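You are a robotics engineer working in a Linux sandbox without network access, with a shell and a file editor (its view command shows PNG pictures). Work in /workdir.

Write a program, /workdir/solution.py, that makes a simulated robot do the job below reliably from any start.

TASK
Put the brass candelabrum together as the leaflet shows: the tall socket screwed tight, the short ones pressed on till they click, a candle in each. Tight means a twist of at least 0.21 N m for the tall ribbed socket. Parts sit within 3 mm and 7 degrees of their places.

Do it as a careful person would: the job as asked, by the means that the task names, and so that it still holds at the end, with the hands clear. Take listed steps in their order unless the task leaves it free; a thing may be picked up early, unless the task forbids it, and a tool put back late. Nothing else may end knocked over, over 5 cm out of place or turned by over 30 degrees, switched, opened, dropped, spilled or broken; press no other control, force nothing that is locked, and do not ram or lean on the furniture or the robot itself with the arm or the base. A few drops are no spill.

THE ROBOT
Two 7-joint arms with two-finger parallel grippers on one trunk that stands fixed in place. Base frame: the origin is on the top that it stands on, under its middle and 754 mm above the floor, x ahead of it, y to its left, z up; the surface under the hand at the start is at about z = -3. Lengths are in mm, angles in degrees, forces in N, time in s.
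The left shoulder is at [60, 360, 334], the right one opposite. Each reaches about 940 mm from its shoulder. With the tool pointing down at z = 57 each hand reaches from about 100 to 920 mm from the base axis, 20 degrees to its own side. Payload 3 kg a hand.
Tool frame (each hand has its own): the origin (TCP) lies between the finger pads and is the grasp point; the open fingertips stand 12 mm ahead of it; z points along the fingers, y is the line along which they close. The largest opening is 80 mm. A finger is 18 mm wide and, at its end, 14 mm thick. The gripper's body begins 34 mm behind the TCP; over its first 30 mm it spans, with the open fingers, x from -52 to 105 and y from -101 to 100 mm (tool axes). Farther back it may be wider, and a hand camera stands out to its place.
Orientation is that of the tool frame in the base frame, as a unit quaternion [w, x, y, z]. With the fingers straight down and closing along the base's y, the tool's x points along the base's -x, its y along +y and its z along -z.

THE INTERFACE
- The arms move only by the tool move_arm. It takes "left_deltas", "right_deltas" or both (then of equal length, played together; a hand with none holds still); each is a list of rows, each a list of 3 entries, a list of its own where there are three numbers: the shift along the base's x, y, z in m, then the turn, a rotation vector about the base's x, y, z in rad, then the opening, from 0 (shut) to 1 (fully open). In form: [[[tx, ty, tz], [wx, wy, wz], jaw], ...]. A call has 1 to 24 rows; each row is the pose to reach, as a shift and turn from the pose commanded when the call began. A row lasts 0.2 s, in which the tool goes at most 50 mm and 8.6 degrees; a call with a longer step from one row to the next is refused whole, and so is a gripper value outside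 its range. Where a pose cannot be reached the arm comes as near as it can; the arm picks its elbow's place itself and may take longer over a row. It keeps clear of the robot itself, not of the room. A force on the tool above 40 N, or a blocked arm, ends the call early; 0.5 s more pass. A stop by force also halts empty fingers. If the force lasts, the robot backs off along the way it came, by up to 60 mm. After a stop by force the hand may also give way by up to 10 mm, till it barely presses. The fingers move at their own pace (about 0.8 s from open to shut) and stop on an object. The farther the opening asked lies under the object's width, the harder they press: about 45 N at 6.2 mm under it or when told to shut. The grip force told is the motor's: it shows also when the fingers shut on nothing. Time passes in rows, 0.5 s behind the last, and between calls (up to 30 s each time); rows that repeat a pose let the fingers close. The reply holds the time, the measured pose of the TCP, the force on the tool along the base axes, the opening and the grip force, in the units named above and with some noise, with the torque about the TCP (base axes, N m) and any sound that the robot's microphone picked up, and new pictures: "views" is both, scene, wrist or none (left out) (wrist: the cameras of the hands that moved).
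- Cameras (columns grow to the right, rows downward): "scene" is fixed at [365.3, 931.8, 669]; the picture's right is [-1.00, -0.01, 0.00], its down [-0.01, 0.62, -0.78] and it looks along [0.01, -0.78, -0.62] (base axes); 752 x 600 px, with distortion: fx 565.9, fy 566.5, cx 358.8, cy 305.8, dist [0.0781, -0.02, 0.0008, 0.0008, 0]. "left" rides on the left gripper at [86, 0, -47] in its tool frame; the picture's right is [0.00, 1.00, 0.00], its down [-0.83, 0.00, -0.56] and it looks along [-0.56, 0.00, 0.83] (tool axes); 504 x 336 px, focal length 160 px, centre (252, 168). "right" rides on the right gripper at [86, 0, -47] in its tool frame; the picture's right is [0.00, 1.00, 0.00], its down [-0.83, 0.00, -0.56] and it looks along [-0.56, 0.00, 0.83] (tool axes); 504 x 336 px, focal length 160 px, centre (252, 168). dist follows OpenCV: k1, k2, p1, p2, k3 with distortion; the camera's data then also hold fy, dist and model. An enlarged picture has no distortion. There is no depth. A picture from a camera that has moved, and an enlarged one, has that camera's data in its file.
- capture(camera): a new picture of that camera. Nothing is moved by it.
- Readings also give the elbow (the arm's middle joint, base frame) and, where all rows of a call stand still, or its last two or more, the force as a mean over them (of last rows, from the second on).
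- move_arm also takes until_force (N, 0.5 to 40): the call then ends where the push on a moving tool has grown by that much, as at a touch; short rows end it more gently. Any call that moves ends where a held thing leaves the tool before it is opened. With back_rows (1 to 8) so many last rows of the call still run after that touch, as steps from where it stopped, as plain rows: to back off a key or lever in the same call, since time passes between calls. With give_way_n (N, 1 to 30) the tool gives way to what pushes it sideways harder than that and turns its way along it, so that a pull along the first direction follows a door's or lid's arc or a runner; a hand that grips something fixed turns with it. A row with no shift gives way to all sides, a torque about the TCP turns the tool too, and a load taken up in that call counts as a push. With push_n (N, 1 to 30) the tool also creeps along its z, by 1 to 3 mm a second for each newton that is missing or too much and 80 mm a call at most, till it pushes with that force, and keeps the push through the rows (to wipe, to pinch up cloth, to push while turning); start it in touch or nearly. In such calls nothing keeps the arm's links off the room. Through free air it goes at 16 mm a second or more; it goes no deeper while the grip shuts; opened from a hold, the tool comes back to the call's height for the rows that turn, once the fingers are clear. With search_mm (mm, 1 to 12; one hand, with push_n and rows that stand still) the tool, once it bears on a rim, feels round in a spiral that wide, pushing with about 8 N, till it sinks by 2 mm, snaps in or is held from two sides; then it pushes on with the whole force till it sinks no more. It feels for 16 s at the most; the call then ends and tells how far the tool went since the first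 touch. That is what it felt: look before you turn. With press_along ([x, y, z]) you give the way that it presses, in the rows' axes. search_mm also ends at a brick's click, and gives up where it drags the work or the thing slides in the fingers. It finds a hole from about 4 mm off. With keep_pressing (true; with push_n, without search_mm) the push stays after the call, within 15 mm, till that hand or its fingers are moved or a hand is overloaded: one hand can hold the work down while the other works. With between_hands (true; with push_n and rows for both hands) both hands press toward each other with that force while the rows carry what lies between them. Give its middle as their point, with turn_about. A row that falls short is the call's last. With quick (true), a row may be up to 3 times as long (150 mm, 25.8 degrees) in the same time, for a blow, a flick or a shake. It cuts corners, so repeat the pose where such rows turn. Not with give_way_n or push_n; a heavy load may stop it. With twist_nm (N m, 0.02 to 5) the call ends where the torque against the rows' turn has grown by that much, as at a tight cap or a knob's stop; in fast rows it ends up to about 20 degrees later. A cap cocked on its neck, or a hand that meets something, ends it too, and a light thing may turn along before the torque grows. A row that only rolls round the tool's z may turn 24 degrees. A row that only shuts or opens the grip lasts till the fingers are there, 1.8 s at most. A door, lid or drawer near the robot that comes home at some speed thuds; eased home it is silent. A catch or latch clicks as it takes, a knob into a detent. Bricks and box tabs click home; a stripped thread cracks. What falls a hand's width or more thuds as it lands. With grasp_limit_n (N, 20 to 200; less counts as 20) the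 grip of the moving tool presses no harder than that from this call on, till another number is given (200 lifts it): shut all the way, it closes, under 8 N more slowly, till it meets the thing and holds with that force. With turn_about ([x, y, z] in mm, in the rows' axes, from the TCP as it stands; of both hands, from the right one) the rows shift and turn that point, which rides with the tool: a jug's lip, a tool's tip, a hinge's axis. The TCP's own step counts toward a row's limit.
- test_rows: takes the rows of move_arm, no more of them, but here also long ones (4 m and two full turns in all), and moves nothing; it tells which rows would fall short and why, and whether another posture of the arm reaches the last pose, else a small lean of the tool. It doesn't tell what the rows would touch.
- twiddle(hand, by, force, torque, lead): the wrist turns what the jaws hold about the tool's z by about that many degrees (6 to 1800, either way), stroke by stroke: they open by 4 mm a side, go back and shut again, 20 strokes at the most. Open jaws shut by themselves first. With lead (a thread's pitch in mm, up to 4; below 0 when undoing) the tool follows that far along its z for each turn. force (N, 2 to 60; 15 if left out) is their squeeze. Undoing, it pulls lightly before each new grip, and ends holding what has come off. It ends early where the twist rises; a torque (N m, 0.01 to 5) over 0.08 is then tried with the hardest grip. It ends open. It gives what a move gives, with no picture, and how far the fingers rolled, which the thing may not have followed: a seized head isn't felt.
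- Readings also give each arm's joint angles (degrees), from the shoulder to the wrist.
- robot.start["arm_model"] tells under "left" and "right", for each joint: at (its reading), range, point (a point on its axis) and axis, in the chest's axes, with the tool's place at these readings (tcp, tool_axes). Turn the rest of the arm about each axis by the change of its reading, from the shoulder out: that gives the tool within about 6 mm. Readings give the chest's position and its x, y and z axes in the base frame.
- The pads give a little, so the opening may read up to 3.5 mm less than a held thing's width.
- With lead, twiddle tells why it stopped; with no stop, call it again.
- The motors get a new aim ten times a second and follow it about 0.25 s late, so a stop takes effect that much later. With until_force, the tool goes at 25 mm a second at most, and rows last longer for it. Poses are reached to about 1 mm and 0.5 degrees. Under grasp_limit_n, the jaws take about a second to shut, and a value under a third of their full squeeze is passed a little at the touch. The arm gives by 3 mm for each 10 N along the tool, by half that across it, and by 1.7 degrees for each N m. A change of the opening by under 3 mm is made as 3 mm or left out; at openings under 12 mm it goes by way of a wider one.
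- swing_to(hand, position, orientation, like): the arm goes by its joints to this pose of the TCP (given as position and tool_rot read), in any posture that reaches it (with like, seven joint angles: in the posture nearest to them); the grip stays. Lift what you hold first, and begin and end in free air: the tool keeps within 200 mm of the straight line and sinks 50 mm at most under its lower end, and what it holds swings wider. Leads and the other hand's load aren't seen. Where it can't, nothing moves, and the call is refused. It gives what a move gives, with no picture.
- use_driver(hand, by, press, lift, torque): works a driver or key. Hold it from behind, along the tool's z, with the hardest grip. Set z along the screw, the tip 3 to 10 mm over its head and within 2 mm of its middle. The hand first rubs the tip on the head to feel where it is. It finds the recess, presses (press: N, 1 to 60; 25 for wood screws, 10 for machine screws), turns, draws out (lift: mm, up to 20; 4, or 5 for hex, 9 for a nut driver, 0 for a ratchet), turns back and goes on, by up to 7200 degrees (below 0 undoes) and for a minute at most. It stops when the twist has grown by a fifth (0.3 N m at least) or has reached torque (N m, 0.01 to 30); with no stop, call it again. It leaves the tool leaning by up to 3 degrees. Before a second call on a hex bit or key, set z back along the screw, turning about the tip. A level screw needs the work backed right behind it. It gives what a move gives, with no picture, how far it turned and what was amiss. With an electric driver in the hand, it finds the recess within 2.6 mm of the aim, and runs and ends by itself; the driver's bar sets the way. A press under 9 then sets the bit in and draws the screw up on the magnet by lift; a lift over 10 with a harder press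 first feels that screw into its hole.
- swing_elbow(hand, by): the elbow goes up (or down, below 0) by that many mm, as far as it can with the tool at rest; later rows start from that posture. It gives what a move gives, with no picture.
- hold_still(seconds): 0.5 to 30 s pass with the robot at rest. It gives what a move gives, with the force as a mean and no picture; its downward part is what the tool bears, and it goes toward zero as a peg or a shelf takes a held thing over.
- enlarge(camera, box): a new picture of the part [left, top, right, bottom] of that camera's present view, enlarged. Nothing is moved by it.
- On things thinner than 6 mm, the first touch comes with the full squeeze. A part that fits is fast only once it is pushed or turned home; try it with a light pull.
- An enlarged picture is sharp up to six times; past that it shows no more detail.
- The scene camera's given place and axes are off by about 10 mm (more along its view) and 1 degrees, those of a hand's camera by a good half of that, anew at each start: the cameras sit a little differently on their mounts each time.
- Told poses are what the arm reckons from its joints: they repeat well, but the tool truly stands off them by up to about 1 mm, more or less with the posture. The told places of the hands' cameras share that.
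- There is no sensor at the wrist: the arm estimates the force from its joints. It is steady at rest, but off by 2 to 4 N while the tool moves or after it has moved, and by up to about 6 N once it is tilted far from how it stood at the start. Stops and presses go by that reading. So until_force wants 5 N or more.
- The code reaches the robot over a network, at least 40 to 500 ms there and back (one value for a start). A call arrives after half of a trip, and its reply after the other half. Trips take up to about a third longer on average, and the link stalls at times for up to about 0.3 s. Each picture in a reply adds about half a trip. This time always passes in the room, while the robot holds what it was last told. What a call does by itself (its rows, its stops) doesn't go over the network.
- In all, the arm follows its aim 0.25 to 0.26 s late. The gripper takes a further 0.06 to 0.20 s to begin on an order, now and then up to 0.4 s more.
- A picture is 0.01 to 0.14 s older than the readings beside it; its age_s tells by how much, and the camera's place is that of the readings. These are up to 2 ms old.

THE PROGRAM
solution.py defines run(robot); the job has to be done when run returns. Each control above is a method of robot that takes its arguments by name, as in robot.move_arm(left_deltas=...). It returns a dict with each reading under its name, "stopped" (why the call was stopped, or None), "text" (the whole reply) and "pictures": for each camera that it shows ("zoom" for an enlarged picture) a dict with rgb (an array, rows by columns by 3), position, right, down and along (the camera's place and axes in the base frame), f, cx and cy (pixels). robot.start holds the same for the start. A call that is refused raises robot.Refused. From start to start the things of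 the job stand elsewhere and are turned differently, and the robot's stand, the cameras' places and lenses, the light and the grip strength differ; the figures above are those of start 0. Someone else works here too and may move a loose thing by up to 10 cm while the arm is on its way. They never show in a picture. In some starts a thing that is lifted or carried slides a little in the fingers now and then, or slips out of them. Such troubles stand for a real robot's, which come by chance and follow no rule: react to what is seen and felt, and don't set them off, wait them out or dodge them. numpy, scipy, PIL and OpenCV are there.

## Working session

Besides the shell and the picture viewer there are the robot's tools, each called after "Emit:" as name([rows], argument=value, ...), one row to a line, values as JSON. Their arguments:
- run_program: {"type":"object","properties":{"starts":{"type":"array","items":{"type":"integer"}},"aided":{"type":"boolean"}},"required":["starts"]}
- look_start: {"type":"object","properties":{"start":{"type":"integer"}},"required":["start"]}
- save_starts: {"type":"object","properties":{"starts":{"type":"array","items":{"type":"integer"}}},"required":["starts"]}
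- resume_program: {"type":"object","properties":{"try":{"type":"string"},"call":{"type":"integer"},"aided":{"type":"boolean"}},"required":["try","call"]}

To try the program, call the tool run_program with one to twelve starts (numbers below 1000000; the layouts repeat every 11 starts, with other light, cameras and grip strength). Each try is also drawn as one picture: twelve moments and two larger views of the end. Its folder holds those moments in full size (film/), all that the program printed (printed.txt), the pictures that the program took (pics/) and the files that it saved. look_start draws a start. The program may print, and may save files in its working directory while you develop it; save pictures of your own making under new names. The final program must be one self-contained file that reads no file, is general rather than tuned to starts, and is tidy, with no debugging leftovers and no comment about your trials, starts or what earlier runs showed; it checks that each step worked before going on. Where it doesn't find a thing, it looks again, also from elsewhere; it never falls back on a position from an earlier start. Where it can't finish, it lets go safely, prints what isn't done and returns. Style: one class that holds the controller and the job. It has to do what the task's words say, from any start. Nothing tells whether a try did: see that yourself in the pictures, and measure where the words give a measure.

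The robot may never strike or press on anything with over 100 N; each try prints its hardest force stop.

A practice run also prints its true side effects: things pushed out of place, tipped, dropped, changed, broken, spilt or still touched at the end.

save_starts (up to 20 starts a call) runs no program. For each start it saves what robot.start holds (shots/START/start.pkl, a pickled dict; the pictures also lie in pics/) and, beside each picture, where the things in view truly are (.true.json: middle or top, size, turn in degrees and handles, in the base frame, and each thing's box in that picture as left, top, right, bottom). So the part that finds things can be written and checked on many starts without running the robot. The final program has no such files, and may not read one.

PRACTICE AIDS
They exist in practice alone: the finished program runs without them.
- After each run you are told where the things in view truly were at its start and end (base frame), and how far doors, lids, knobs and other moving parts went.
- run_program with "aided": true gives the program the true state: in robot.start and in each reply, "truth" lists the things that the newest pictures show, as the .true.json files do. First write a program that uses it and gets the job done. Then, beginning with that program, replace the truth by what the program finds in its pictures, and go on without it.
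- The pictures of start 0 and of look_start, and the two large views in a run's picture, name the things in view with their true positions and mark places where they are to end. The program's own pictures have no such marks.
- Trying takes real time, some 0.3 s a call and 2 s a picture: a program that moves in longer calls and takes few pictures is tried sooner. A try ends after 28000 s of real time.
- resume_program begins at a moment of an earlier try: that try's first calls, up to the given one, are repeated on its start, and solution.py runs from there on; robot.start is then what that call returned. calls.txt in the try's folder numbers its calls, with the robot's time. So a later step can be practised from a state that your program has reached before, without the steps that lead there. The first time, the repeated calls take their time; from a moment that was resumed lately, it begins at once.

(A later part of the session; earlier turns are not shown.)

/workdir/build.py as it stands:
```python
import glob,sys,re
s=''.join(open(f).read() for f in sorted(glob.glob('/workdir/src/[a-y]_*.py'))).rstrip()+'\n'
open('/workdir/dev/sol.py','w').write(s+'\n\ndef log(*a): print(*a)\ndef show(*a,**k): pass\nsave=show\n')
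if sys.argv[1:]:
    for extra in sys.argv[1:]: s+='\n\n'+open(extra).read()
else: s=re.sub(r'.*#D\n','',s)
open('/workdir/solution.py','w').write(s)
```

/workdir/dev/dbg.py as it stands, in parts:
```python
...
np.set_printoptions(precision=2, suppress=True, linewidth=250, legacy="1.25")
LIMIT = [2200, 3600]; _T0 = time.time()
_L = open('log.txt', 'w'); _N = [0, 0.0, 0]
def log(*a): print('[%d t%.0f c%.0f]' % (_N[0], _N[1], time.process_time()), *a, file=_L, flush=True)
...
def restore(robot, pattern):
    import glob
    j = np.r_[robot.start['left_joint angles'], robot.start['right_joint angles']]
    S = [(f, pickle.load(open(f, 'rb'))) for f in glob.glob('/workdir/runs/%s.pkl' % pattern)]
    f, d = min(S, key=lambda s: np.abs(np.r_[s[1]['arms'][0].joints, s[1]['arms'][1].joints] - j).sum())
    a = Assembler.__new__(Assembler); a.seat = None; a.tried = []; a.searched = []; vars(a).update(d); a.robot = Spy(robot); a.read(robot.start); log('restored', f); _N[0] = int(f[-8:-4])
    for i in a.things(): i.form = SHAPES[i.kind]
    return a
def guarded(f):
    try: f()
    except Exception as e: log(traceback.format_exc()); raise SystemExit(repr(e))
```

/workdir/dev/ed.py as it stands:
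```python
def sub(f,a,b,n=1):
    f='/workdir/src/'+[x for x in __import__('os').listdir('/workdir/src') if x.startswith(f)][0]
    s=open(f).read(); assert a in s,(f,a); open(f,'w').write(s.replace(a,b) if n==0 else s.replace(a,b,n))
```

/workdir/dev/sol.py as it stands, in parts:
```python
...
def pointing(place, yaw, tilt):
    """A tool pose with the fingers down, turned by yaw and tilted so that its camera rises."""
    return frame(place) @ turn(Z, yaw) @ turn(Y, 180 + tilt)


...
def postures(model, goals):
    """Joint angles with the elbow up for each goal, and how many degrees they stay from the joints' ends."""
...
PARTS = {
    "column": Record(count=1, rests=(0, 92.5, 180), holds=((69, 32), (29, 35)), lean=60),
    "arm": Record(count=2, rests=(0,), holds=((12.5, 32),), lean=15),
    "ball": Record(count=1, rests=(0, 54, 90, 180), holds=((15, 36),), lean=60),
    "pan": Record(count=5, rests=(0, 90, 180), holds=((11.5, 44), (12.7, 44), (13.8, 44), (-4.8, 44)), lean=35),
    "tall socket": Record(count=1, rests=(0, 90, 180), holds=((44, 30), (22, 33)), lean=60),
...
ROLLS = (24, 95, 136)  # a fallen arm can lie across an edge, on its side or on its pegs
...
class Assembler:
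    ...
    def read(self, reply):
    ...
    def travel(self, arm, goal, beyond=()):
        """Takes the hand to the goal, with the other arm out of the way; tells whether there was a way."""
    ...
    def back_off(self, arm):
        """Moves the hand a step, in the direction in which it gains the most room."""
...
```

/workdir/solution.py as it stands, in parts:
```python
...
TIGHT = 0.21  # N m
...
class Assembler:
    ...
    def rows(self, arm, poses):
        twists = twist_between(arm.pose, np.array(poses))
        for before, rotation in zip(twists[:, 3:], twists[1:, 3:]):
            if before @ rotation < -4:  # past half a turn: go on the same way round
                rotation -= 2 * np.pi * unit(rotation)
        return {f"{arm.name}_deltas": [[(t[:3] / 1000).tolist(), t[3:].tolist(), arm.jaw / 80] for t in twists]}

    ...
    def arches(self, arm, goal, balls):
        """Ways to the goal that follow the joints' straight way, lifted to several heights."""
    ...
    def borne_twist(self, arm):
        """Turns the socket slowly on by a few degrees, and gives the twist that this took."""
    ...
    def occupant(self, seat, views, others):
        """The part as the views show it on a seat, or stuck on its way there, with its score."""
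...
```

```bash
cd /workdir && grep -l swing_to src*/*.py dev/*.py; wc -l runs/056_start54/calls.txt; head -3 runs/056_start54/calls.txt; grep -n -E '^77[0-4] ' runs/056_start54/calls.txt; ls runs/056_start54/state; cat src/d_arms.py; grep -h -o "TROUBLE.*" runs/0[3-5]*/log.txt | cut -c1-70 | sort | uniq -c | sort -rn
```

```text
886 runs/056_start54/calls.txt
1 1.4 s move_arm
2 2.7 s move_arm
3 2.8 s test_rows
770:770 1037.4 s test_rows
771:771 1039.4 s move_arm
772:772 1040.5 s swing_elbow
773:773 1042.0 s move_arm
774:774 1043.2 s move_arm
0240.pkl
0555.pkl
0772.pkl
0818.pkl
# -------------------------------------------------------------------------------------- arms
# For keeping clear of things, a hand and an arm are balls (x, y, z, radius), their margin included.

FINGER_BALLS = np.array([(x, y, z, 4) for x in (-5.5, 0, 5.5) for y, z in
                         ((4, 8), (10.5, 8), (4, 3), (10.5, 3), (4, -2), (11, -3), (14.5, -9), (18.5, -15), (22, -21))]
                        + [(x, 19, -29, 9) for x in (-3, 3)])
BODY_BALLS = np.array([(0, y, -49, 19) for y in np.linspace(-88, 88, 17)]
                      + [(x, y, -40, 8) for x in (-10, 10) for y in (-7, 0, 7)]
                      + [(0, y, z, 27) for y in np.linspace(-80, 80, 7) for z in (-64, -84)]
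                      + [(-38, y, z, 20) for y in (-8, 8) for z in (-62, -82)]
                      + [(x, y, z, 15) for x, z in ((86, -57), (95, -70)) for y in (-9, 9)]
                      + [(72, 0, -84, 16), (50, 0, -96, 16)]
                      + [(x, y, -126, 24) for x in (-14, 14) for y in (-70, 70)]
                      + [(0, 0, z, 56) for z in (-135, -170, -205, -245)])


def hand_balls(opening):
    finger = FINGER_BALLS + (0, opening / 2, 0, 0)
    return np.vstack([finger, finger * (1, -1, 1, 1), BODY_BALLS])


def load_balls(kind, grip):
    """Balls round a held part, in the tool's frame."""
    form = SHAPES[kind]
    radius = form.half.min()
    centres = lattice(form.half - radius, max(form.half.max() - radius, 1) / np.ceil(form.half.max() / radius))
    if kind == "pan":
        centres = centres[np.linalg.norm(centres, axis=1) < form.radius - 3]
    return np.c_[carry(grip, centres + form.middle), np.full(len(centres), 1.3 * radius)]


def placed(balls, tools):
    return balls[:, :3] @ np.swapaxes(tools[:, :3, :3], 1, 2) + tools[:, None, :3, 3]


def kinematics(model, joints):
    """Points on the joints' axes, the axes and the tool's pose, for each row of joint angles."""
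    links, points, axes = np.tile(model.chest, (len(joints), 1, 1)), [], []
    for point, axis, angles in zip(model.point, model.axis, np.radians(joints - model.at).T):
        points.append(links[:, :3, :3] @ point + links[:, :3, 3])
        axes.append(links[:, :3, :3] @ axis)
        links[:, :3, :3] = links[:, :3, :3] @ Rotation.from_rotvec(np.outer(angles, axis)).as_matrix()
        links[:, :3, 3] = points[-1] - links[:, :3, :3] @ point
    return np.stack(points, 1), np.stack(axes, 1), links @ frame(model.tcp, model.tool_axes.T)


def link_balls(model, joints):
    """Centres of balls of 65 mm radius along the upper arm, and along the elbow and forearm."""
    points, axes, _ = (np.swapaxes(part, 0, 1) for part in kinematics(model, joints))
    forearm = axes[4] * np.sign((model.point[3] - model.point[4]) @ model.axis[4])
    inward = -axes[5] * np.sign(model.axis[5, 1] * model.point[0, 1])
    upper = [points[1] + s * axes[1] for s in (-65, 65)]
    upper += [points[1] + s * (points[2] - points[1]) for s in (0.25, 0.5, 0.75)]
    lower = [points[3] + s * axes[3] for s in (-45, 45)] + [points[4] + s * forearm for s in (0, 160, 250, 330)]
    lower += [points[4] + s * forearm + bulge * inward for s, bulge in ((0, 70), (80, 70), (160, 55))]
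    return np.stack(upper, 1), np.stack(lower, 1)


def follow(model, joints, goals, rounds):
    """Joint angles that reach the goals by the least motion, as the robot finds them, and what is missed."""
    for _ in range(rounds):
        points, axes, tools = kinematics(model, joints)
        jacobian = np.concatenate([np.cross(axes, tools[:, None, :3, 3] - points) / 1000, axes], 2)
        miss = twist_between(tools, goals) / (1000, 1000, 1000, 1, 1, 1)
        normal = np.swapaxes(jacobian, 1, 2) @ jacobian + 1e-5 * np.eye(6)
        step = np.degrees(jacobian @ np.linalg.solve(normal, miss[..., None]))[..., 0]
        joints = joints + step / np.maximum(1, np.abs(step).max(1, keepdims=True) / 15)
    return joints, np.linalg.norm(miss, axis=1)


def postures(model, goals):
    """Joint angles with the elbow up for each goal, and how many degrees they stay from the joints' ends."""
    away = goals[:, :3, 3] - 200 * goals[:, :3, 2] - carry(model.chest, model.point[0])
    joints = np.tile([0.0, 15, 0, 135, 0, 30, 0], (len(goals), 1))
    joints[:, 0] = heading(away.T) * model.axis[0, 2]
    relative = np.swapaxes(kinematics(model, joints)[2], 1, 2) @ goals
    roll = heading([relative[:, 0, 0] + relative[:, 1, 1], relative[:, 1, 0] - relative[:, 0, 1]])
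    joints[:, 6] = roll * (model.axis[6] @ model.tool_axes[2])
    joints, miss = follow(model, joints, goals, 14)
    joints[:, 6] = (joints[:, 6] - model.range[6].mean() + 180) % 360 + model.range[6].mean() - 180
    return joints, np.where(miss < 0.003, leeway(model, joints), -1.0)


def leeway(model, joints):
    return np.minimum(joints - model.range[:, 0], model.range[:, 1] - joints).min(-1)


     15 TROUBLE no arm is in sight
     12 TROUBLE no pan can be grasped
      7 TROUBLE the short socket is not where it was
      6 TROUBLE the pan slipped out of the hand
      6 TROUBLE the pan is not where it was
      3 TROUBLE no candle can be grasped
      2 TROUBLE there is no way to bring the pan to its place
      2 TROUBLE the short socket slipped out of the hand
      2 TROUBLE the arm fell short of its goal
      1 TROUBLE there is no way to bring the short socket to its place
      1 TROUBLE the tall socket is not where it was
      1 TROUBLE the right arm finds no way out
      1 TROUBLE the column slipped out of the hand
      1 TROUBLE the column is not where it was
      1 TROUBLE the candle is not where it was
      1 TROUBLE the arm slipped out of the hand
      1 TROUBLE stopped in row 5 (right hand): the force on the tool passed it
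      1 TROUBLE stopped in row 20 (right hand): the force on the tool passed i
      1 TROUBLE stopped in row 1 (right hand): the force on the tool passed it
      1 TROUBLE a short socket has moved from its place
```

```bash
cd /workdir/dev && python3 - <<'E'
from ed import sub
sub('f_','''            if attempt and not self.travel(arm, pointing((450, 330 * arm.side, 380), 0, 0)):
                self.back_off(arm)
''','''            if attempt and not self.travel(arm, pointing((450, 330 * arm.side, 380), 0, 0)):
                self.back_off(arm)
                self.unwind(arm)
''')
sub('f_','''    def rest(self, arm):''','''    def unwind(self, arm):
        """Swings a twisted arm back into its usual posture, if the hand is high above everything."""
        usual = postures(arm.model, arm.pose[None])[0][0]
        if arm.pose[2, 3] > 400 and np.abs(usual - arm.joints).max() > 60:
            orientation = np.roll(Rotation.from_matrix(arm.pose[:3, :3]).as_quat(), 1)
            with suppress(self.robot.Refused):
                self.read(self.robot.swing_to(hand=arm.name, position=arm.pose[:3, 3].tolist(),
                                              orientation=orientation.tolist(), like=usual.tolist()))

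    def rest(self, arm):''')
sub('i_','''            for tilt in (*PARTS[kind].rests, *(ROLLS if fallen else range(10, 180, 16) if propped else [24] * astride)):
''','''            leaning = (74, 106) if kind == "candle" else range(10, 180, 16)
            for tilt in (*PARTS[kind].rests, *(ROLLS if fallen else leaning if propped else [24] * astride)):
''')
E
cd .. && cat > dev/t_x.py <<'E'
def run(robot):
    LIMIT[:] = 100, 600
    a = restore(robot, '056_start54/state/0772')
    def go():
        a.rest(a.arms[1]); log('RESTED')
    guarded(go)
E
python3 build.py dev/dbg.py dev/t_x.py
```

```text
(no output)
```

Emit:
resume_program(try="056_start54", call=746, aided=true)

```text
start 54: the program crashed; ended at 996 s after 0 calls; force stops 0; side effects: none; picture: runs/057_start54/film.png
truly, at the start (base frame, mm): candelabrum foot middle [261.0, 118.0, 85.0], turned 51.0 degrees; tall column middle [250.0, 626.0, 14.0], turned -28.0 degrees; brass ball middle [265.0, 515.0, 22.0], turned -104.0 degrees; curved arm middle [440.0, 369.0, 22.0], turned -104.0 degrees; curved arm middle [380.0, 384.0, 22.0], turned -104.0 degrees; drip pan middle [320.0, 424.0, 12.0], turned -104.0 degrees; short candle middle [323.0, -82.0, 57.0], turned -104.0 degrees; drip pan middle [309.0, 337.0, 12.0], turned -171.0 degrees; short candle middle [310.0, -133.0, 57.0], turned -104.0 degrees; drip pan middle [243.0, 451.0, 12.0], turned 39.0 degrees; short candle middle [298.0, -183.0, 57.0], turned -104.0 degrees; drip pan middle [193.0, 362.0, 12.0], turned 15.0 degrees; short candle middle [285.0, -234.0, 57.0], turned -104.0 degrees; drip pan middle [97.0, -66.0, 12.0], turned -85.0 degrees; short candle middle [273.0, -284.0, 57.0], turned -104.0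 degrees; tall ribbed socket middle [272.0, -86.0, 24.0], turned -85.0 degrees
truly, at the end (base frame, mm): candelabrum foot middle [261.0, 118.0, 85.0], turned 51.0 degrees; tall column middle [250.0, 626.0, 14.0], turned -28.0 degrees; brass ball middle [265.0, 515.0, 22.0], turned -104.0 degrees; curved arm middle [440.0, 369.0, 22.0], turned -104.0 degrees; curved arm middle [380.0, 384.0, 22.0], turned -104.0 degrees; drip pan middle [320.0, 424.0, 12.0], turned -104.0 degrees; short candle middle [323.0, -82.0, 57.0], turned -104.0 degrees; drip pan middle [309.0, 337.0, 12.0], turned -171.0 degrees; short candle middle [310.0, -133.0, 57.0], turned -104.0 degrees; drip pan middle [243.0, 451.0, 12.0], turned 39.0 degrees; short candle middle [298.0, -183.0, 57.0], turned -104.0 degrees; drip pan middle [193.0, 362.0, 12.0], turned 15.0 degrees; short candle middle [230.0, -92.0, 57.0], turned -104.0 degrees; drip pan middle [97.0, -66.0, 12.0], turned -85.0 degrees; short candle middle [273.0, -284.0, 57.0], turned -104.0 degrees; tall ribbed socket middle [270.0, -86.0, 23.0], turned -175.0 degrees
time cap
```

```bash
cd /workdir && sed -i 's/    LIMIT\[:\] = 100, 600/    LIMIT[:] = time.process_time() + 100, time.time() - _T0 + 600/' dev/t_x.py && python3 build.py dev/dbg.py dev/t_x.py
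```

```text
(no output)
```

Emit:
resume_program(try="056_start54", call=746, aided=true)

```text
start 54: the program ran to its end; ended at 1020 s after 14 calls; force stops 0; side effects: none; picture: runs/058_start54/film.png
truly, at the start (base frame, mm): candelabrum foot middle [261.0, 118.0, 85.0], turned 51.0 degrees; tall column middle [250.0, 626.0, 14.0], turned -28.0 degrees; brass ball middle [265.0, 515.0, 22.0], turned -104.0 degrees; curved arm middle [440.0, 369.0, 22.0], turned -104.0 degrees; curved arm middle [380.0, 384.0, 22.0], turned -104.0 degrees; drip pan middle [320.0, 424.0, 12.0], turned -104.0 degrees; short candle middle [323.0, -82.0, 57.0], turned -104.0 degrees; drip pan middle [309.0, 337.0, 12.0], turned -171.0 degrees; short candle middle [310.0, -133.0, 57.0], turned -104.0 degrees; drip pan middle [243.0, 451.0, 12.0], turned 39.0 degrees; short candle middle [298.0, -183.0, 57.0], turned -104.0 degrees; drip pan middle [193.0, 362.0, 12.0], turned 15.0 degrees; short candle middle [285.0, -234.0, 57.0], turned -104.0 degrees; drip pan middle [97.0, -66.0, 12.0], turned -85.0 degrees; short candle middle [273.0, -284.0, 57.0], turned -104.0 degrees; tall ribbed socket middle [272.0, -86.0, 24.0], turned -85.0 degrees
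truly, at the end (base frame, mm): candelabrum foot middle [261.0, 118.0, 85.0], turned 51.0 degrees; tall column middle [250.0, 626.0, 14.0], turned -28.0 degrees; brass ball middle [265.0, 515.0, 22.0], turned -104.0 degrees; curved arm middle [440.0, 369.0, 22.0], turned -104.0 degrees; curved arm middle [380.0, 384.0, 22.0], turned -104.0 degrees; drip pan middle [320.0, 424.0, 12.0], turned -104.0 degrees; short candle middle [323.0, -82.0, 57.0], turned -104.0 degrees; drip pan middle [309.0, 337.0, 12.0], turned -171.0 degrees; short candle middle [310.0, -133.0, 57.0], turned -104.0 degrees; drip pan middle [243.0, 451.0, 12.0], turned 39.0 degrees; short candle middle [298.0, -183.0, 57.0], turned -104.0 degrees; drip pan middle [193.0, 362.0, 12.0], turned 15.0 degrees; short candle middle [230.0, -92.0, 57.0], turned -104.0 degrees; tall ribbed socket middle [270.0, -86.0, 23.0], turned -175.0 degrees; short socket middle [172.0, -247.0, 22.0], turned 96.0 degrees; short socket middle [232.0, -226.0, 22.0], turned 155.0 degrees
```

```bash
cd /workdir; cut -c1-520 runs/058_start54/log.txt
```

```text
[0 t0 c0] {'OPENBLAS_NUM_THREADS': '1', 'OMP_NUM_THREADS': '1'}
[0 t0 c0] restored /workdir/runs/056_start54/state/0772.pkl
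[774 t999 c1]   . move_ar r 7 {'until_force': 12} [434.1, -314.8, 363.6] F [-0.6, 1.4, 0.0] T [-0.03, -0.01, 0.02] o 40.0 0.1 [-140   36  151  144  -18   70 -147] 
[775 t1000 c1]   . swing_e r 0 {'by': 200} [434.2, -314.9, 363.5] F [-0.9, -0.2, 0.6] T [0.11, -0.02, -0.06] o 40.0 0.1 [-146   35  157  144  -14   69 -150] {'right hand out of reach, approached as far as the arm can': 'row 1'}
[776 t1001 c1]   . swing_e r 0 {'by': 200} [434.3, -314.9, 363.6] F [-0.9, -0.2, 0.6] T [0.1, 0.0, -0.06] o 40.0 0.1 [-146   35  157  144  -14   69 -150] {'right hand out of reach, approached as far as the arm can': 'row 1'}
[778 t1003 c1]   . move_ar r 7 {'until_force': 12} [434.3, -315.0, 389.2] F [-1.7, 1.0, -0.3] T [-0.1, -0.14, 0.02] o 40.0 0.0 [-133   39  147  141  -21   75 -144] 
[779 t1004 c1]   . swing_e r 0 {'by': 200} [434.0, -314.7, 388.6] F [-0.5, 1.8, 1.5] T [-0.14, 0.03, 0.06] o 40.0 0.1 [-150   35  160  141  -12   72 -152] {'right hand out of reach, approached as far as the arm can': 'row 1'}
[780 t1005 c1]   . swing_e r 0 {'by': 200} [434.0, -314.7, 388.8] F [-0.5, 1.8, 1.5] T [-0.11, 0.06, 0.04] o 40.0 0.1 [-150   35  160  141  -12   72 -152] {'right hand out of reach, approached as far as the arm can': 'row 1'}
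[782 t1008 c2]   . move_ar r 7 {'until_force': 12} [449.1, -328.9, 403.6] F [-0.3, 3.2, 0.9] T [-0.31, 0.09, 0.05] o 40.0 0.0 [-137   36  149  137  -19   76 -148] 
[783 t1013 c2]   . swing_t r 0 {'position': [449.1, -328.9, 403.6], 'orientation': [0.0020002320403758062, 0.9961155561071514, -0.08801020977653545, -0.0020002320403758062], 'like': [4.7107464209321, -30.15706944010219, -0.006950793415092956, 137.78242459495263, -0.1939871428574621, 72.64678910602966, -165.1589399134949]} [449.5, -328.7, 403.3] F [0.1, -0.6, 1.2] T [0.08, 0.11, 0.1] o 40.0 0.0 [   5  -30    0  138    0   72 -165] 
[785 t1018 c2]   . move_ar r 24  [453.0, -602.1, 419.1] F [0.1, 2.7, 1.4] T [-0.26, 0.18, 0.05] o 40.0 0.0 [-34 -18   2 125   1  73 -28] 
[786 t1020 c2]   . move_ar r 5  [430.2, -659.4, 420.0] F [0.6, -0.5, -0.3] T [0.06, 0.23, 0.06] o 40.0 0.1 [-40 -15   1 122   0  73   1] 
[786 t1020 c2] RESTED
```

```bash
cd /workdir && cat src/g_seeing.py src/j_hands.py
```

```text
    # ------------------------------------------------------------------------------ seeing

    @staticmethod
    def fingers(arm):
        return [thing("finger", arm.pose @ np.diag((1, side, 1, 1)) @ frame(arm.opening / 2 * Y)) for side in (-1, 1)]

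    def view(self, arm, picture):
        told = frame(picture["position"], np.transpose([picture[key] for key in ("right", "down", "along")]))
        return Record(rgb=cv2.GaussianBlur(picture["rgb"], (0, 0), 0.8), f=picture["f"], cx=picture["cx"],
                      cy=picture["cy"], arm=arm, tool=arm.pose, told=told, pose=told @ arm.mount, fields={},
                      blinds=self.fingers(arm))

    def look(self, arm, point, span):
        """An enlarged view that shows span mm round a point, from top to bottom."""
        x, y, z = carry(inverse(arm.pose @ CAMERA @ arm.mount), point)
        half = np.clip(round(FOCUS * span / 4 / max(z, 20)), 14, 84) * np.array((3, 2))
        centre = np.clip(np.round(PICTURE / 2 + FOCUS * np.array((x, y)) / max(z, 20)), half, PICTURE - half)
        reply = self.robot.enlarge(camera=arm.name, box=np.r_[centre - half, centre + half].astype(int).tolist())
        return self.view(arm, reply["pictures"]["zoom"])

    def glances(self, arm, point, span):
        """Views of a point from a step to either side, past the fingers and what they hold."""
        home, balls, views = arm.pose, self.bulk(arm), []
        least = min(4, self.clearance(arm, [home], balls)[0] - 0.5)
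        blinds = self.fingers(arm) + ([thing(arm.held.kind, home @ arm.grip)] if arm.held else [])
        marks, eye = point + lattice((8, 8, 8), 8), (home @ CAMERA)[:3, 3]
        for side in (1, -1):
            steps = [home[:3, :3] @ (ahead, side * aside, 0) + up * Z
                     for ahead, aside, up in product((0, 30, -30), (32, 50, 20), (0, 25))]
            cost = [hidden(marks - step, eye, blinds).mean() + rank / 30 for rank, step in enumerate(steps)]
            for best in np.argsort(cost):
                poses = line(home, shifted(home, steps[best]), 11)
                if self.clearance(arm, poses, balls).min() > least and self.can_follow(arm, poses):
                    self.play(arm, line(arm.pose, home, 11) * bool(views) + poses)
                    views.append(self.look(arm, point, span))
                    break
        self.glide(arm, home)
        return views if len(views) == 2 else views + [self.look(arm, point, span)]

    def panorama(self, arm):
        """A sharp view of all that the camera shows above the fingers, joined from six enlarged ones."""
        tiles = [[self.robot.enlarge(camera=arm.name, box=(np.tile(PICTURE // 3, 2) * (i, j, i + 1, j + 1)).tolist())
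                  ["pictures"]["zoom"] for i in range(3)] for j in range(2)]
        whole = np.vstack([np.hstack([tile["rgb"] for tile in row]) for row in tiles])
        return self.view(arm, dict(tiles[0][0], rgb=whole))

    def overlook(self, arm, stations):
        """Panoramas from high over the table; stations are given for the left side."""
        poses = (pointing((x, y * arm.side, z), yaw * arm.side, tilt) for x, y, z, yaw, tilt in stations)
        return [self.panorama(arm) for pose in poses if self.travel(arm, pose)]

    # ---------------------------------------------------------------------------- handling

    def stances(self, arm, kind, poses, ways, ignore, lift=20):
        """Tool poses that hold a part in each pose, by each grip and from each side, and what they cost.

        The hand must be free to draw back from there, and to rise by lift.
        """
        spun = np.array(poses)[:, None, None] @ spins(kind)
        tools = spun @ inverse(np.array([way.pose for way in ways]))[:, None]
        levers = (tools - spun @ frame(SHAPES[kind].middle))[..., :2, 3]
        tilts = angle_between(tools[..., :3, 2], -Z)
        widths, skew, cost = np.array([(way.width, way.skew, way.cost) for way in ways]).T[..., None]
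        cost = cost + (tilts / 35) ** 2
        cost[(tilts > 66) | (np.linalg.norm(levers, axis=-1) > 25) | (skew > 0) & (spun[..., 2, 1] < 0.97)] = np.inf
        moves = (0, 0, 1), (25, 0, 0), (55, 0, 0.3), (0, lift, 0.3)
        for (back, up, weight), width in product(moves, set(widths.flat)):
            alive = np.isfinite(cost) & (widths == width)
            moved = frame(up * Z) @ tools[alive] @ frame(-back * Z)
            cost[alive] += (weight + 0.01) * self.ease(arm, moved, hand_balls(width + PLAY), ignore)
        return tools, cost

    def plans(self, items, goals, onward=0.0, lean=180, variants=1):
        """The ways to take one of the parts and set it into one of the goal poses; onward is what each goal adds."""
        kind, found = items[0].kind, []
        ways = [way for variant in range(variants) for way in grips(kind, variant) if way.lean <= lean]
        for arm in self.arms if len(goals) else ():
            setting = {}
            for item in items:
                tools, taking = (part[0] for part in self.stances(arm, kind, [item.pose], ways, [item]))
                usable = [w for w in np.argsort(taking.min(1))[:12] if np.isfinite(taking[w].min())]
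                new = [w for w in usable if w not in setting]
                if new:
                    cost = self.stances(arm, kind, goals, [ways[w] for w in new], items * (len(items) == 1), 50)[1]
                    setting.update(zip(new, cost.min(2).T))
                for w in usable:
                    costs = setting[w] + onward
                    found += [Record(cost=taking[w, s] + costs.min(), arm=arm, item=item, tool=tools[w, s], way=ways[w],
                                     goals=[goals[g] for g in np.argsort(costs)[:np.isfinite(costs).sum()]])
                              for s in np.argsort(taking[w])[:2]]
        return sorted((plan for plan in found if np.isfinite(plan.cost)), key=lambda plan: plan.cost)[:12]

    def stopovers(self, kind, targets=(), avoid=()):
        """Poses on free spots of the trays, and what it costs to take a part on from each, to the targets if given."""
        spots = np.vstack([carry(tray.pose, lattice((105, 105, 0), 21) + tray.form.height * Z) for tray in self.trays])
        space = room(spots + 15 * Z, self.screens(), 90) - SHAPES[kind].half[0]
        cost = 100 / np.maximum(space, 1) + 300 / np.maximum(room(spots + 80 * Z, self.screens(), 150), 1)
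        cost[space < 25] = np.inf
        for place in [self.foot.pose[:3, 3], *avoid]:
            cost += np.maximum(240 - np.linalg.norm(spots - place, axis=1), 0) / 15
        poses = []
        for _ in range(6):
            spot = spots[cost.argmin()]
            if np.isfinite(cost.min()):
                poses += [resting(kind, spot, tilt, yaw) for tilt in PARTS[kind].rests if tilt == 0 or 80 < tilt < 100
                          for yaw in range(0, 360, 45 if tilt else 360)]
            cost += np.maximum(150 - np.linalg.norm(spots - spot, axis=1), 0) / 40
        if not poses:
            return [], np.zeros(0)
        ways = [way for way in grips(kind) if not way.skew]
        stance = np.hstack([self.stances(arm, kind, poses, ways, ())[1].min(2) for arm in self.arms])
        ending = np.tile([0 if way.lean <= PARTS[kind].lean else np.inf for way in ways], 2)
        if len(targets):
            ending += np.hstack([self.stances(arm, kind, targets, ways, (), 50)[1].min((0, 2)) for arm in self.arms])
        onward = np.full(len(poses), np.inf)
        for _ in range(3):
            onward = (stance + np.minimum(ending, (stance + onward[:, None]).min(0))).min(1) + 3
        return poses, onward

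    def in_the_way(self, items):
        """The loose neighbours to clear away so that one of the parts can be grasped, and that part."""
        options = []
        for item, arm in product(items, self.arms):
            ways = grips(item.kind)
            tools, cost = (part[0] for part in self.stances(arm, item.kind, [item.pose], ways, self.loose))
            for w, s in np.argwhere(np.isfinite(cost)):
                balls = hand_balls(ways[w].width + PLAY)
                swept = placed(balls, np.array([shifted(tools[w, s], 20 * Z)]
                                               + [tools[w, s] @ frame(-back * Z) for back in (0, 25, 55)]))
                others = [other for other in self.loose
                          if other is not item and (room(swept, [other], 60) - balls[:, 3]).min() < 2]
                options += [(cost[w, s] + 15 * len(others), others, item)] * bool(others)
        return min(options, key=lambda option: option[0], default=(0, [], None))[1:]

    def approach(self, arm, hover, beyond):
        """Comes to a pose over and beside the hover pose; tells whether there was a way."""
        away = unit(hover[:3, 3] - beyond[:3, 3])
        firsts = np.array([shifted(hover, back * away) @ frame(aside * Y)
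                           for back, aside in ((45, 50), (45, -50), (25, 30), (25, -30), (25, 0))])
        balls = self.bulk(arm)
        least = min(4, self.clearance(arm, [hover], balls)[0] - 0.5)
        cost = self.ease(arm, firsts, balls) + (0, 0, 1, 1, 3)
        for best in np.argsort(cost)[:np.isfinite(cost).sum()]:
            down = line(firsts[best], hover, 12)
            if self.clearance(arm, down, balls).min() > least and self.travel(arm, firsts[best], down + [beyond]):
                return True
        return False

    def descend(self, arm, goal, step=12.0, force=12):
        """Moves straight to the goal, and stops if something is in the way."""
        if self.glide(arm, goal, step, until_force=force):
            if apart(arm.pose, goal) > 3:
                raise RuntimeError("the hand met something on its way")
            self.glide(arm, shifted(arm.pose, Z))

    def confirm(self, arm, item):
        """A fresh view of a loose part; one that is not there any more is forgotten."""
        view = self.look(arm, middle(item), 2 * item.form.half.max() + 40)
        if self.showing([view], middle(item), item) and self.refit(thing(item.kind, item.pose), [view], item) < 0.4:
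            show("gone " + item.kind, [view], [item], self.screens())  #D
            self.forget(item)
            raise RuntimeError(f"the {item.kind} is not where it was")
        return view

    def reach(self, plan):
        """Brings the fingers to a part as planned, by a fresh look at it; tells whether there was a way."""
        arm, item = plan.arm, plan.item
        log("plan", item.kind, arm.name, "%.1f" % plan.cost, plan.tool[:3, 3], "z", plan.tool[:3, 2], "x", plan.tool[:3, 0], "lean", plan.way.lean, "to", plan.goals[0][:3, 3], plan.goals[0][:3, 2])  #D
        item.pose, hold = plan.tool @ plan.way.pose, inverse(plan.way.pose)
        load = load_balls(item.kind, plan.way.pose)
        back = frame(min(np.min(load[:, 2] - load[:, 3]) - 20, -20) * Z)
        arm.jaw = plan.way.width + PLAY
        if not self.approach(arm, plan.tool @ back, plan.tool):
            return False
        first = self.confirm(arm, item)
        self.descend(arm, plan.tool @ back)
        views = [first, self.confirm(arm, item)]
        self.refit(item, views)
        log("refit", twist_between(plan.tool, item.pose @ hold) * np.repeat((1, 57.3), 3))  #D
        show("take " + item.kind, views, [item], self.screens())  #D
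        self.glide(arm, item.pose @ hold @ back, 5)
        self.descend(arm, item.pose @ hold, 4, 8)
        return True

    def take(self, plans):
        """Grasps a part by the first of the plans to which there is a way, and gives that plan."""
        plan = next(filter(self.reach, plans), None)
        if plan:
            arm, item, way = plan.arm, plan.item, plan.way
            self.set_jaw(arm, 0)
            if not (2 * item.form.half.min() - 4 if way.skew else way.width) - 4.5 < arm.opening < way.width + 2.5:
                raise RuntimeError(f"the fingers did not close on the {item.kind}")
            self.loose.remove(item)
            arm.held, arm.grip, arm.skew = item, inverse(arm.pose) @ item.pose, way.skew
        return plan

    def touches(self, item, point, tilts, step):
        """The ways to set the shut fingertips onto a point of a part, and to go on from there by a step."""
        angles = list(product(range(0, 360, 15), tilts))
        tools = np.array([pointing(point, yaw, tilt) @ frame((9 * np.sign(tilt), 0, -12)) for yaw, tilt in angles])
        for arm in self.arms:
            cost = sum(self.ease(arm, moved, hand_balls(0), [item])
                       for moved in (tools, tools @ frame(-25 * Z), frame(step - 5 * Z) @ tools))
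            for i in np.argsort(cost)[:min(np.isfinite(cost).sum(), 30)]:
                yield Record(cost=cost[i] + 3 * arm.resting, arm=arm, item=item, tool=tools[i], step=step,
                             goals=[item.pose],  #D
                             way=Record(pose=inverse(tools[i]) @ item.pose, width=-PLAY, lean=angles[i][1]))

    def slides(self, item):
        """The ways to slide a low part into the open."""
        steps = np.array([turn(Z, yaw)[:3, 0] for yaw in range(0, 360, 15)])
        axis = item.pose[:3, 2]
        lying = abs(axis[2]) < 0.2
        length, height = item.form.half[[2, 1] if lying else [1, 2]]
        fronts = middle(item) + length * steps
        free = room(fronts + DRAG * steps + 25 * Z, [each for each in self.things(item) if each.kind not in FLAT])
        free *= self.ground(fronts + DRAG * steps) < self.ground(fronts - 3 * steps) + 2
        free *= np.abs(steps @ axis) > 0.93 if lying else abs(axis[2]) > 0.9  # sideways it would roll
        if height > 21 or free.max() <= 0:
            return []
        step = steps[np.argmax(free + 0.1 * ndimage.uniform_filter1d(free, 7, mode="wrap"))]
        ahead = 5 * step if lying else (length - 9) * unit(step - axis @ step / axis[2] * Z)
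        top = middle(item) + ahead + height * (Z if lying else axis * np.sign(axis[2]))
        return self.touches(item, top + 2 * Z, range(-38, 60, 4), DRAG * step)

    def rolls(self, item):
        """The ways to right a fallen arm by its hub: from its side it is pushed over, else drawn by its top edge."""
        axis, hub = item.pose[:3, 2], carry(item.pose, 8 * Z)
        step = -unit(axis * (1, 1, 0))
        if abs(axis[2]) > 0.45:
            edge = hub + 8 * np.sign(axis[2]) * axis + item.form.radius * unit(Z - axis[2] * axis) - 3 * step
            plans = self.touches(item, edge, (-30, -20, 20, 30), DRAG * step)
        else:
            plans = self.touches(item, hub + 7 * Z - 28 * step, [0], 48 * step + 7 * Z)
        return [plan for plan in plans if axis[2] < 0.99 and abs(plan.tool[:3, 1] @ step) < 0.14]

    def drag(self, items):
        """Moves a part that can't be grasped under the shut fingertips; tells whether one of them could be reached."""
        plans = [plan for item in items for plan in (self.rolls if item.kind == "arm" else self.slides)(item)]
        plan = next(filter(self.reach, sorted(plans, key=lambda plan: plan.cost)), None)
        if plan:
            arm, item = plan.arm, plan.item
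            rows = [arm.pose] * 5 + line(arm.pose, shifted(arm.pose, plan.step), 2)
            self.play(arm, rows, **dict(until_force=12) if plan.step[2] else dict(push_n=8, press_along=DOWN))
            self.withdraw(arm)
            self.loose.remove(item)
            self.review(middle(item))
        return bool(plan)

    def withdraw(self, arm):
        """Lifts a held part till it is free, or draws the empty hand back till it is."""
        way = Z if arm.held else -arm.pose[:3, 2]
        poses = [shifted(arm.pose, far * way) for far in range(20, 170, 10)]
        balls = load_balls(arm.held.kind, arm.grip) if arm.held else np.vstack([hand_balls(0), self.bulk(arm)])
        balls = balls[balls[:, 2] > -10] if not arm.held else balls
        self.glide(arm, poses[np.argmax(self.clearance(arm, poses, balls) > 8)], 8, slack=np.inf)

    def measure_grip(self, arm):
        """Finds how the held part sits between the fingers now."""
        item = thing(arm.held.kind, arm.grip)
        spans = [2 * item.form.half.max() + 35] + [60] * (item.kind == "arm")
        views = [self.look(arm, carry(arm.pose, middle(item)), span) for span in spans]
        for each in chain(views, *(view.blinds for view in views)):
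            each.pose = inverse(arm.pose) @ each.pose
        item.pose[1, 3] -= middle(item)[1]
        guesses = [thing(item.kind, turn(Y, angle) @ item.pose) for angle in range(-24, 25, 4)]
        guesses = [item] + best_matches(guesses, views, (), lattice((10, 0, 14), 1), 1)[:2]
        for guess in guesses:
            guess.score = fit([guess], views, (), (3, 1.5, 1), (2, 0.3, 2), (0.5, 4, 4 if item.kind == "arm" else 0.5))
        item.score += 0.04
        best = max(guesses, key=lambda guess: guess.score)
        log("grip", np.array([g.score for g in guesses]), twist_between(arm.grip, best.pose) * np.repeat((1, 57.3), 3))  #D
        show("grip " + item.kind, views, [best])  #D
        if best.score < 0.35:
            raise RuntimeError(f"the {item.kind} is not seen in the hand")
        arm.grip = best.pose

    def bring(self, arm, targets, tip=None):
        """Carries the held part over one of the targets, or over their tip; gives that target as turned, and a view."""
        self.withdraw(arm)
        way = Record(pose=arm.grip, width=arm.opening + 1, skew=arm.skew, cost=0)
        tools, cost = self.stances(arm, arm.held.kind, targets, [way], (), 50)
        tools, cost = tools.reshape(-1, 4, 4), (cost + 2 * np.arange(len(targets))[:, None, None]).ravel()
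        for best in np.argsort(cost)[:min(np.isfinite(cost).sum(), 8)]:
            target = tools[best] @ arm.grip
            hover = shifted(tools[best], 15 * Z if tip is None else (tip[2] + 12 - target[2, 3]) * Z)
            log("bring %.1f" % cost[best], tools[best][:3, 3], tools[best][:3, 2], tools[best][:3, 0])  #D
            if self.approach(arm, hover, tools[best]):
                view = self.look(arm, target[:3, 3] if tip is None else tip - 10 * Z, 80)
                self.descend(arm, hover)
                return target, view
        raise RuntimeError(f"there is no way to bring the {arm.held.kind} to its place")

    def let_go(self, arm):
        """Opens the fingers and draws them back; the part is loose again, where the hand left it."""
        item, arm.held = arm.held, None
        item.pose = arm.pose @ arm.grip
        self.loose.append(item)
        self.set_jaw(arm, arm.opening + PLAY + 1)
        self.withdraw(arm)
        return item

    def set_down(self, arm, targets):
        """Stands or lays the held part on a tray."""
        target, _ = self.bring(arm, targets)
        if not arm.skew:
            self.measure_grip(arm)
        tool = target @ inverse(arm.grip)
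        self.glide(arm, shifted(tool, 5 * Z), 5)
        self.glide(arm, shifted(tool, -3 * Z), 1, until_force=5)
        log("down", twist_between(tool, arm.pose) * np.repeat((1, 57.3), 3))  #D
        self.let_go(arm).pose = target

    def draw_back(self):
        """Takes both hands off what they last worked on."""
        for arm in self.arms:
            if not arm.held and arm.jaw < arm.opening - 3:
                self.set_jaw(arm, arm.opening + PLAY)
            if not arm.resting:
                self.withdraw(arm)

    def empty_hands(self):
        """Sets a held part down on a free spot or where it came from; at worst, gently on what is below it."""
        for arm in (arm for arm in self.arms if arm.held):
            poses, onward = self.stopovers(arm.held.kind)
            for _ in range(3):
                with suppress(RuntimeError):
                    if arm.held:
                        self.set_down(arm, [poses[i] for i in np.argsort(onward)] + [arm.held.pose])
            if arm.held:
                self.glide(arm, shifted(arm.pose, -arm.pose[2, 3] * Z), 5, slack=np.inf, until_force=7)
                self.let_go(arm)
```

```bash
cd /workdir && python3 build.py && awk 'length>120{print FILENAME": "FNR": "length}' solution.py; grep -n -E 'log\(|show\(|save\(|#D|pickle|open\(|truth|Spy' solution.py; python3 -m pyflakes solution.py 2>&1 | head; python3 - <<'E'
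import ast,re,collections,builtins,symtable
s=open('/workdir/solution.py').read(); t=ast.parse(s)
words=collections.Counter(re.findall(r'\w+',s))
names=[n.name for n in ast.walk(t) if isinstance(n,(ast.FunctionDef,ast.ClassDef))]+[x.id for n in t.body if isinstance(n,ast.Assign) for tt in n.targets for x in ast.walk(tt) if isinstance(x,ast.Name)]+[(a.asname or a.name) for n in t.body if isinstance(n,(ast.Import,ast.ImportFrom)) for a in n.names]
print('unused',[n for n in names if words[n]<2])
g={}; exec(s,g)
def walk(tb):
    for sy in tb.get_symbols():
        if sy.is_global() and sy.is_referenced() and sy.get_name() not in g and not hasattr(builtins,sy.get_name()): print('undefined',tb.get_name(),sy.get_name())
    for c in tb.get_children(): walk(c)
walk(symtable.symtable(s,'s','exec'))
for f in ast.walk(t):
    if isinstance(f,ast.FunctionDef):
        st={x.id for x in ast.walk(f) if isinstance(x,ast.Name) and isinstance(x.ctx,ast.Store)}|{a.arg for a in f.args.args}; ld={x.id for x in ast.walk(f) if isinstance(x,ast.Name) and isinstance(x.ctx,ast.Load)}
        if st-ld-{'_'}: print(f.name,st-ld-{'_'})
print([n.name for n in t.body if isinstance(n,ast.ClassDef)])
E
sed -n 1,40p solution.py; tail -25 solution.py; grep -n '#' solution.py | grep -v -- '-----' | cut -c1-170
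```

```text
1067:        def is_open(spot):
python3.13: No module named pyflakes
unused ['__init__']
undefined top a
undefined top b
undefined top s
undefined top x
undefined top y
undefined top z
undefined top side
undefined top lean
rows {'self'}
arches {'self'}
occupant {'self'}
['Assembler']
"""Puts the brass candelabrum together with two arms and their hand cameras.

Lengths are in mm, angles in degrees, forces in N; poses are 4 x 4 matrices in the base frame.
"""
from contextlib import suppress
from functools import lru_cache, partial
from itertools import chain, islice, product
from types import SimpleNamespace as Record

import cv2
import numpy as np
from scipy import ndimage
from scipy.spatial.transform import Rotation

cv2.setNumThreads(1)

# ---------------------------------------------------------------------------------- geometry

X, Y, Z = np.eye(3)


def unit(v):
    return v / np.maximum(np.linalg.norm(v, axis=-1, keepdims=True), 1e-9)


def frame(place=(0, 0, 0), axes=np.eye(3)):
    pose = np.eye(4)
    pose[:3, :3], pose[:3, 3] = axes, place
    return pose


def turn(axis, angle):
    return frame(axes=Rotation.from_rotvec(np.radians(angle) * axis).as_matrix())


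def inverse(pose):
    return np.linalg.inv(pose)


def carry(pose, points):
        self.persist(self.fill, stem[:1])
        self.persist(self.make_room)
        self.persist(self.fill, stem)
        self.persist(self.find_pegs, stem[1:3])
        self.persist(self.fill, pans + sockets + candles)
        for candle in candles:
            self.persist(self.inspect, candle)
        self.persist(self.fill, candles)

    def run(self):
        try:
            self.survey()
            self.build()
        except (RuntimeError, LookupError, self.robot.Refused) as trouble:
            done = [item.kind for item in self.built if item is not self.seat]
            left = [f"{part.count - done.count(kind)} x {kind}" for kind, part in PARTS.items()
                    if done.count(kind) < part.count]
            print(f"Not finished: {trouble}. Not in place: {', '.join(left) or 'nothing that is known'}.")
        for step in [self.draw_back, self.empty_hands] + [partial(self.rest, arm) for arm in self.arms]:
            with suppress(RuntimeError, self.robot.Refused):
                step()


def run(robot):
    Assembler(robot).run()
95:# A thing's own frame stands in the middle of its underside, with z up.
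271:# A view is a picture with its camera's pose, its lens and the hand that stands in its way.
484:# For keeping clear of things, a hand and an arm are balls (x, y, z, radius), their margin included.
571:# count: how many there are; rests: the tilts at which it can lie; holds: heights of the pads on its axis, each
572:# with the width that the fingers meet there; lean: how far the hand may lean from its axis while it is fitted.
583:ROLLS = (24, 95, 136)  # a fallen arm can lie across an edge, on its side or on its pegs
585:PAD = frame(-3 * Z)  # the TCP, seen from the middle of the pads
586:TIGHT = 0.21  # N m
587:PITCH = 1.25  # of the stem's thread
589:PLAY = 8  # the fingers open by so much more than a part's width
590:CUP = 24  # how deep a candle stands in its socket
591:DRAG = 35  # how far a part is slid out of a corner
622:    pad = PAD @ frame(min(form.radius - 13.5, 0) * Z)  # a thin part lies nearer to the fingertips
623:    yaws = (-25, 25) if kind == "arm" else (0,)  # held straight, an arm's end would cover the camera
680:        self.seat = None  # the seat to which a part is on its way
681:        self.tried, self.searched = [], []  # tool poses and places that are better not tried again
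702:            if before @ rotation < -4:  # past half a turn: go on the same way round
960:            tray.pose[2, 3] += 0.8  # its rounded edges show lower than its top
1049:            if item.kind == "candle":  # from behind other candles it would borrow their edges
1289:        free *= np.abs(steps @ axis) > 0.93 if lying else abs(axis[2]) > 0.9  # sideways it would roll
1592:            self.built.append(self.seat)  # its part may have landed on it
1695:        candles[0].after = sockets  # the jolt of one click can tip a socket that clicked before
```

```bash
cd /workdir/dev && python3 - <<'E'
from ed import sub
sub('f_','    def rows(self, arm, poses):','    @staticmethod\n    def rows(arm, poses):')
sub('f_','    def arches(self, arm, goal, balls):','    @staticmethod\n    def arches(arm, goal, balls):')
sub('k_','    def occupant(self, seat, views, others):','    @staticmethod\n    def occupant(seat, views, others):')
sub('k_','''            if reply["stopped"] and self.borne_twist(arm) > 1.1 * TIGHT:
                return arm
''','''            twist = self.borne_twist(arm) if reply["stopped"] else 0
            if twist > 1.1 * TIGHT:
                print(f"The tall socket is tight at {twist:.2f} N m.")
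                return arm
''')
E
cd .. && sed -i 's/^LIMIT = \[2200, 3600\]/LIMIT = [1300, 10800]/' dev/dbg.py && python3 build.py dev/dbg.py && grep -n '^LIMIT' solution.py && tail -3 solution.py; cp -r src src_v59; df -h /workdir | tail -1
```

```text
1769:LIMIT = [1300, 10800]; _T0 = time.time()
def guarded(f):
    try: f()
    except Exception as e: log(traceback.format_exc()); raise SystemExit(repr(e))
/dev/vda        252G  8.9G   73G  11% /
```

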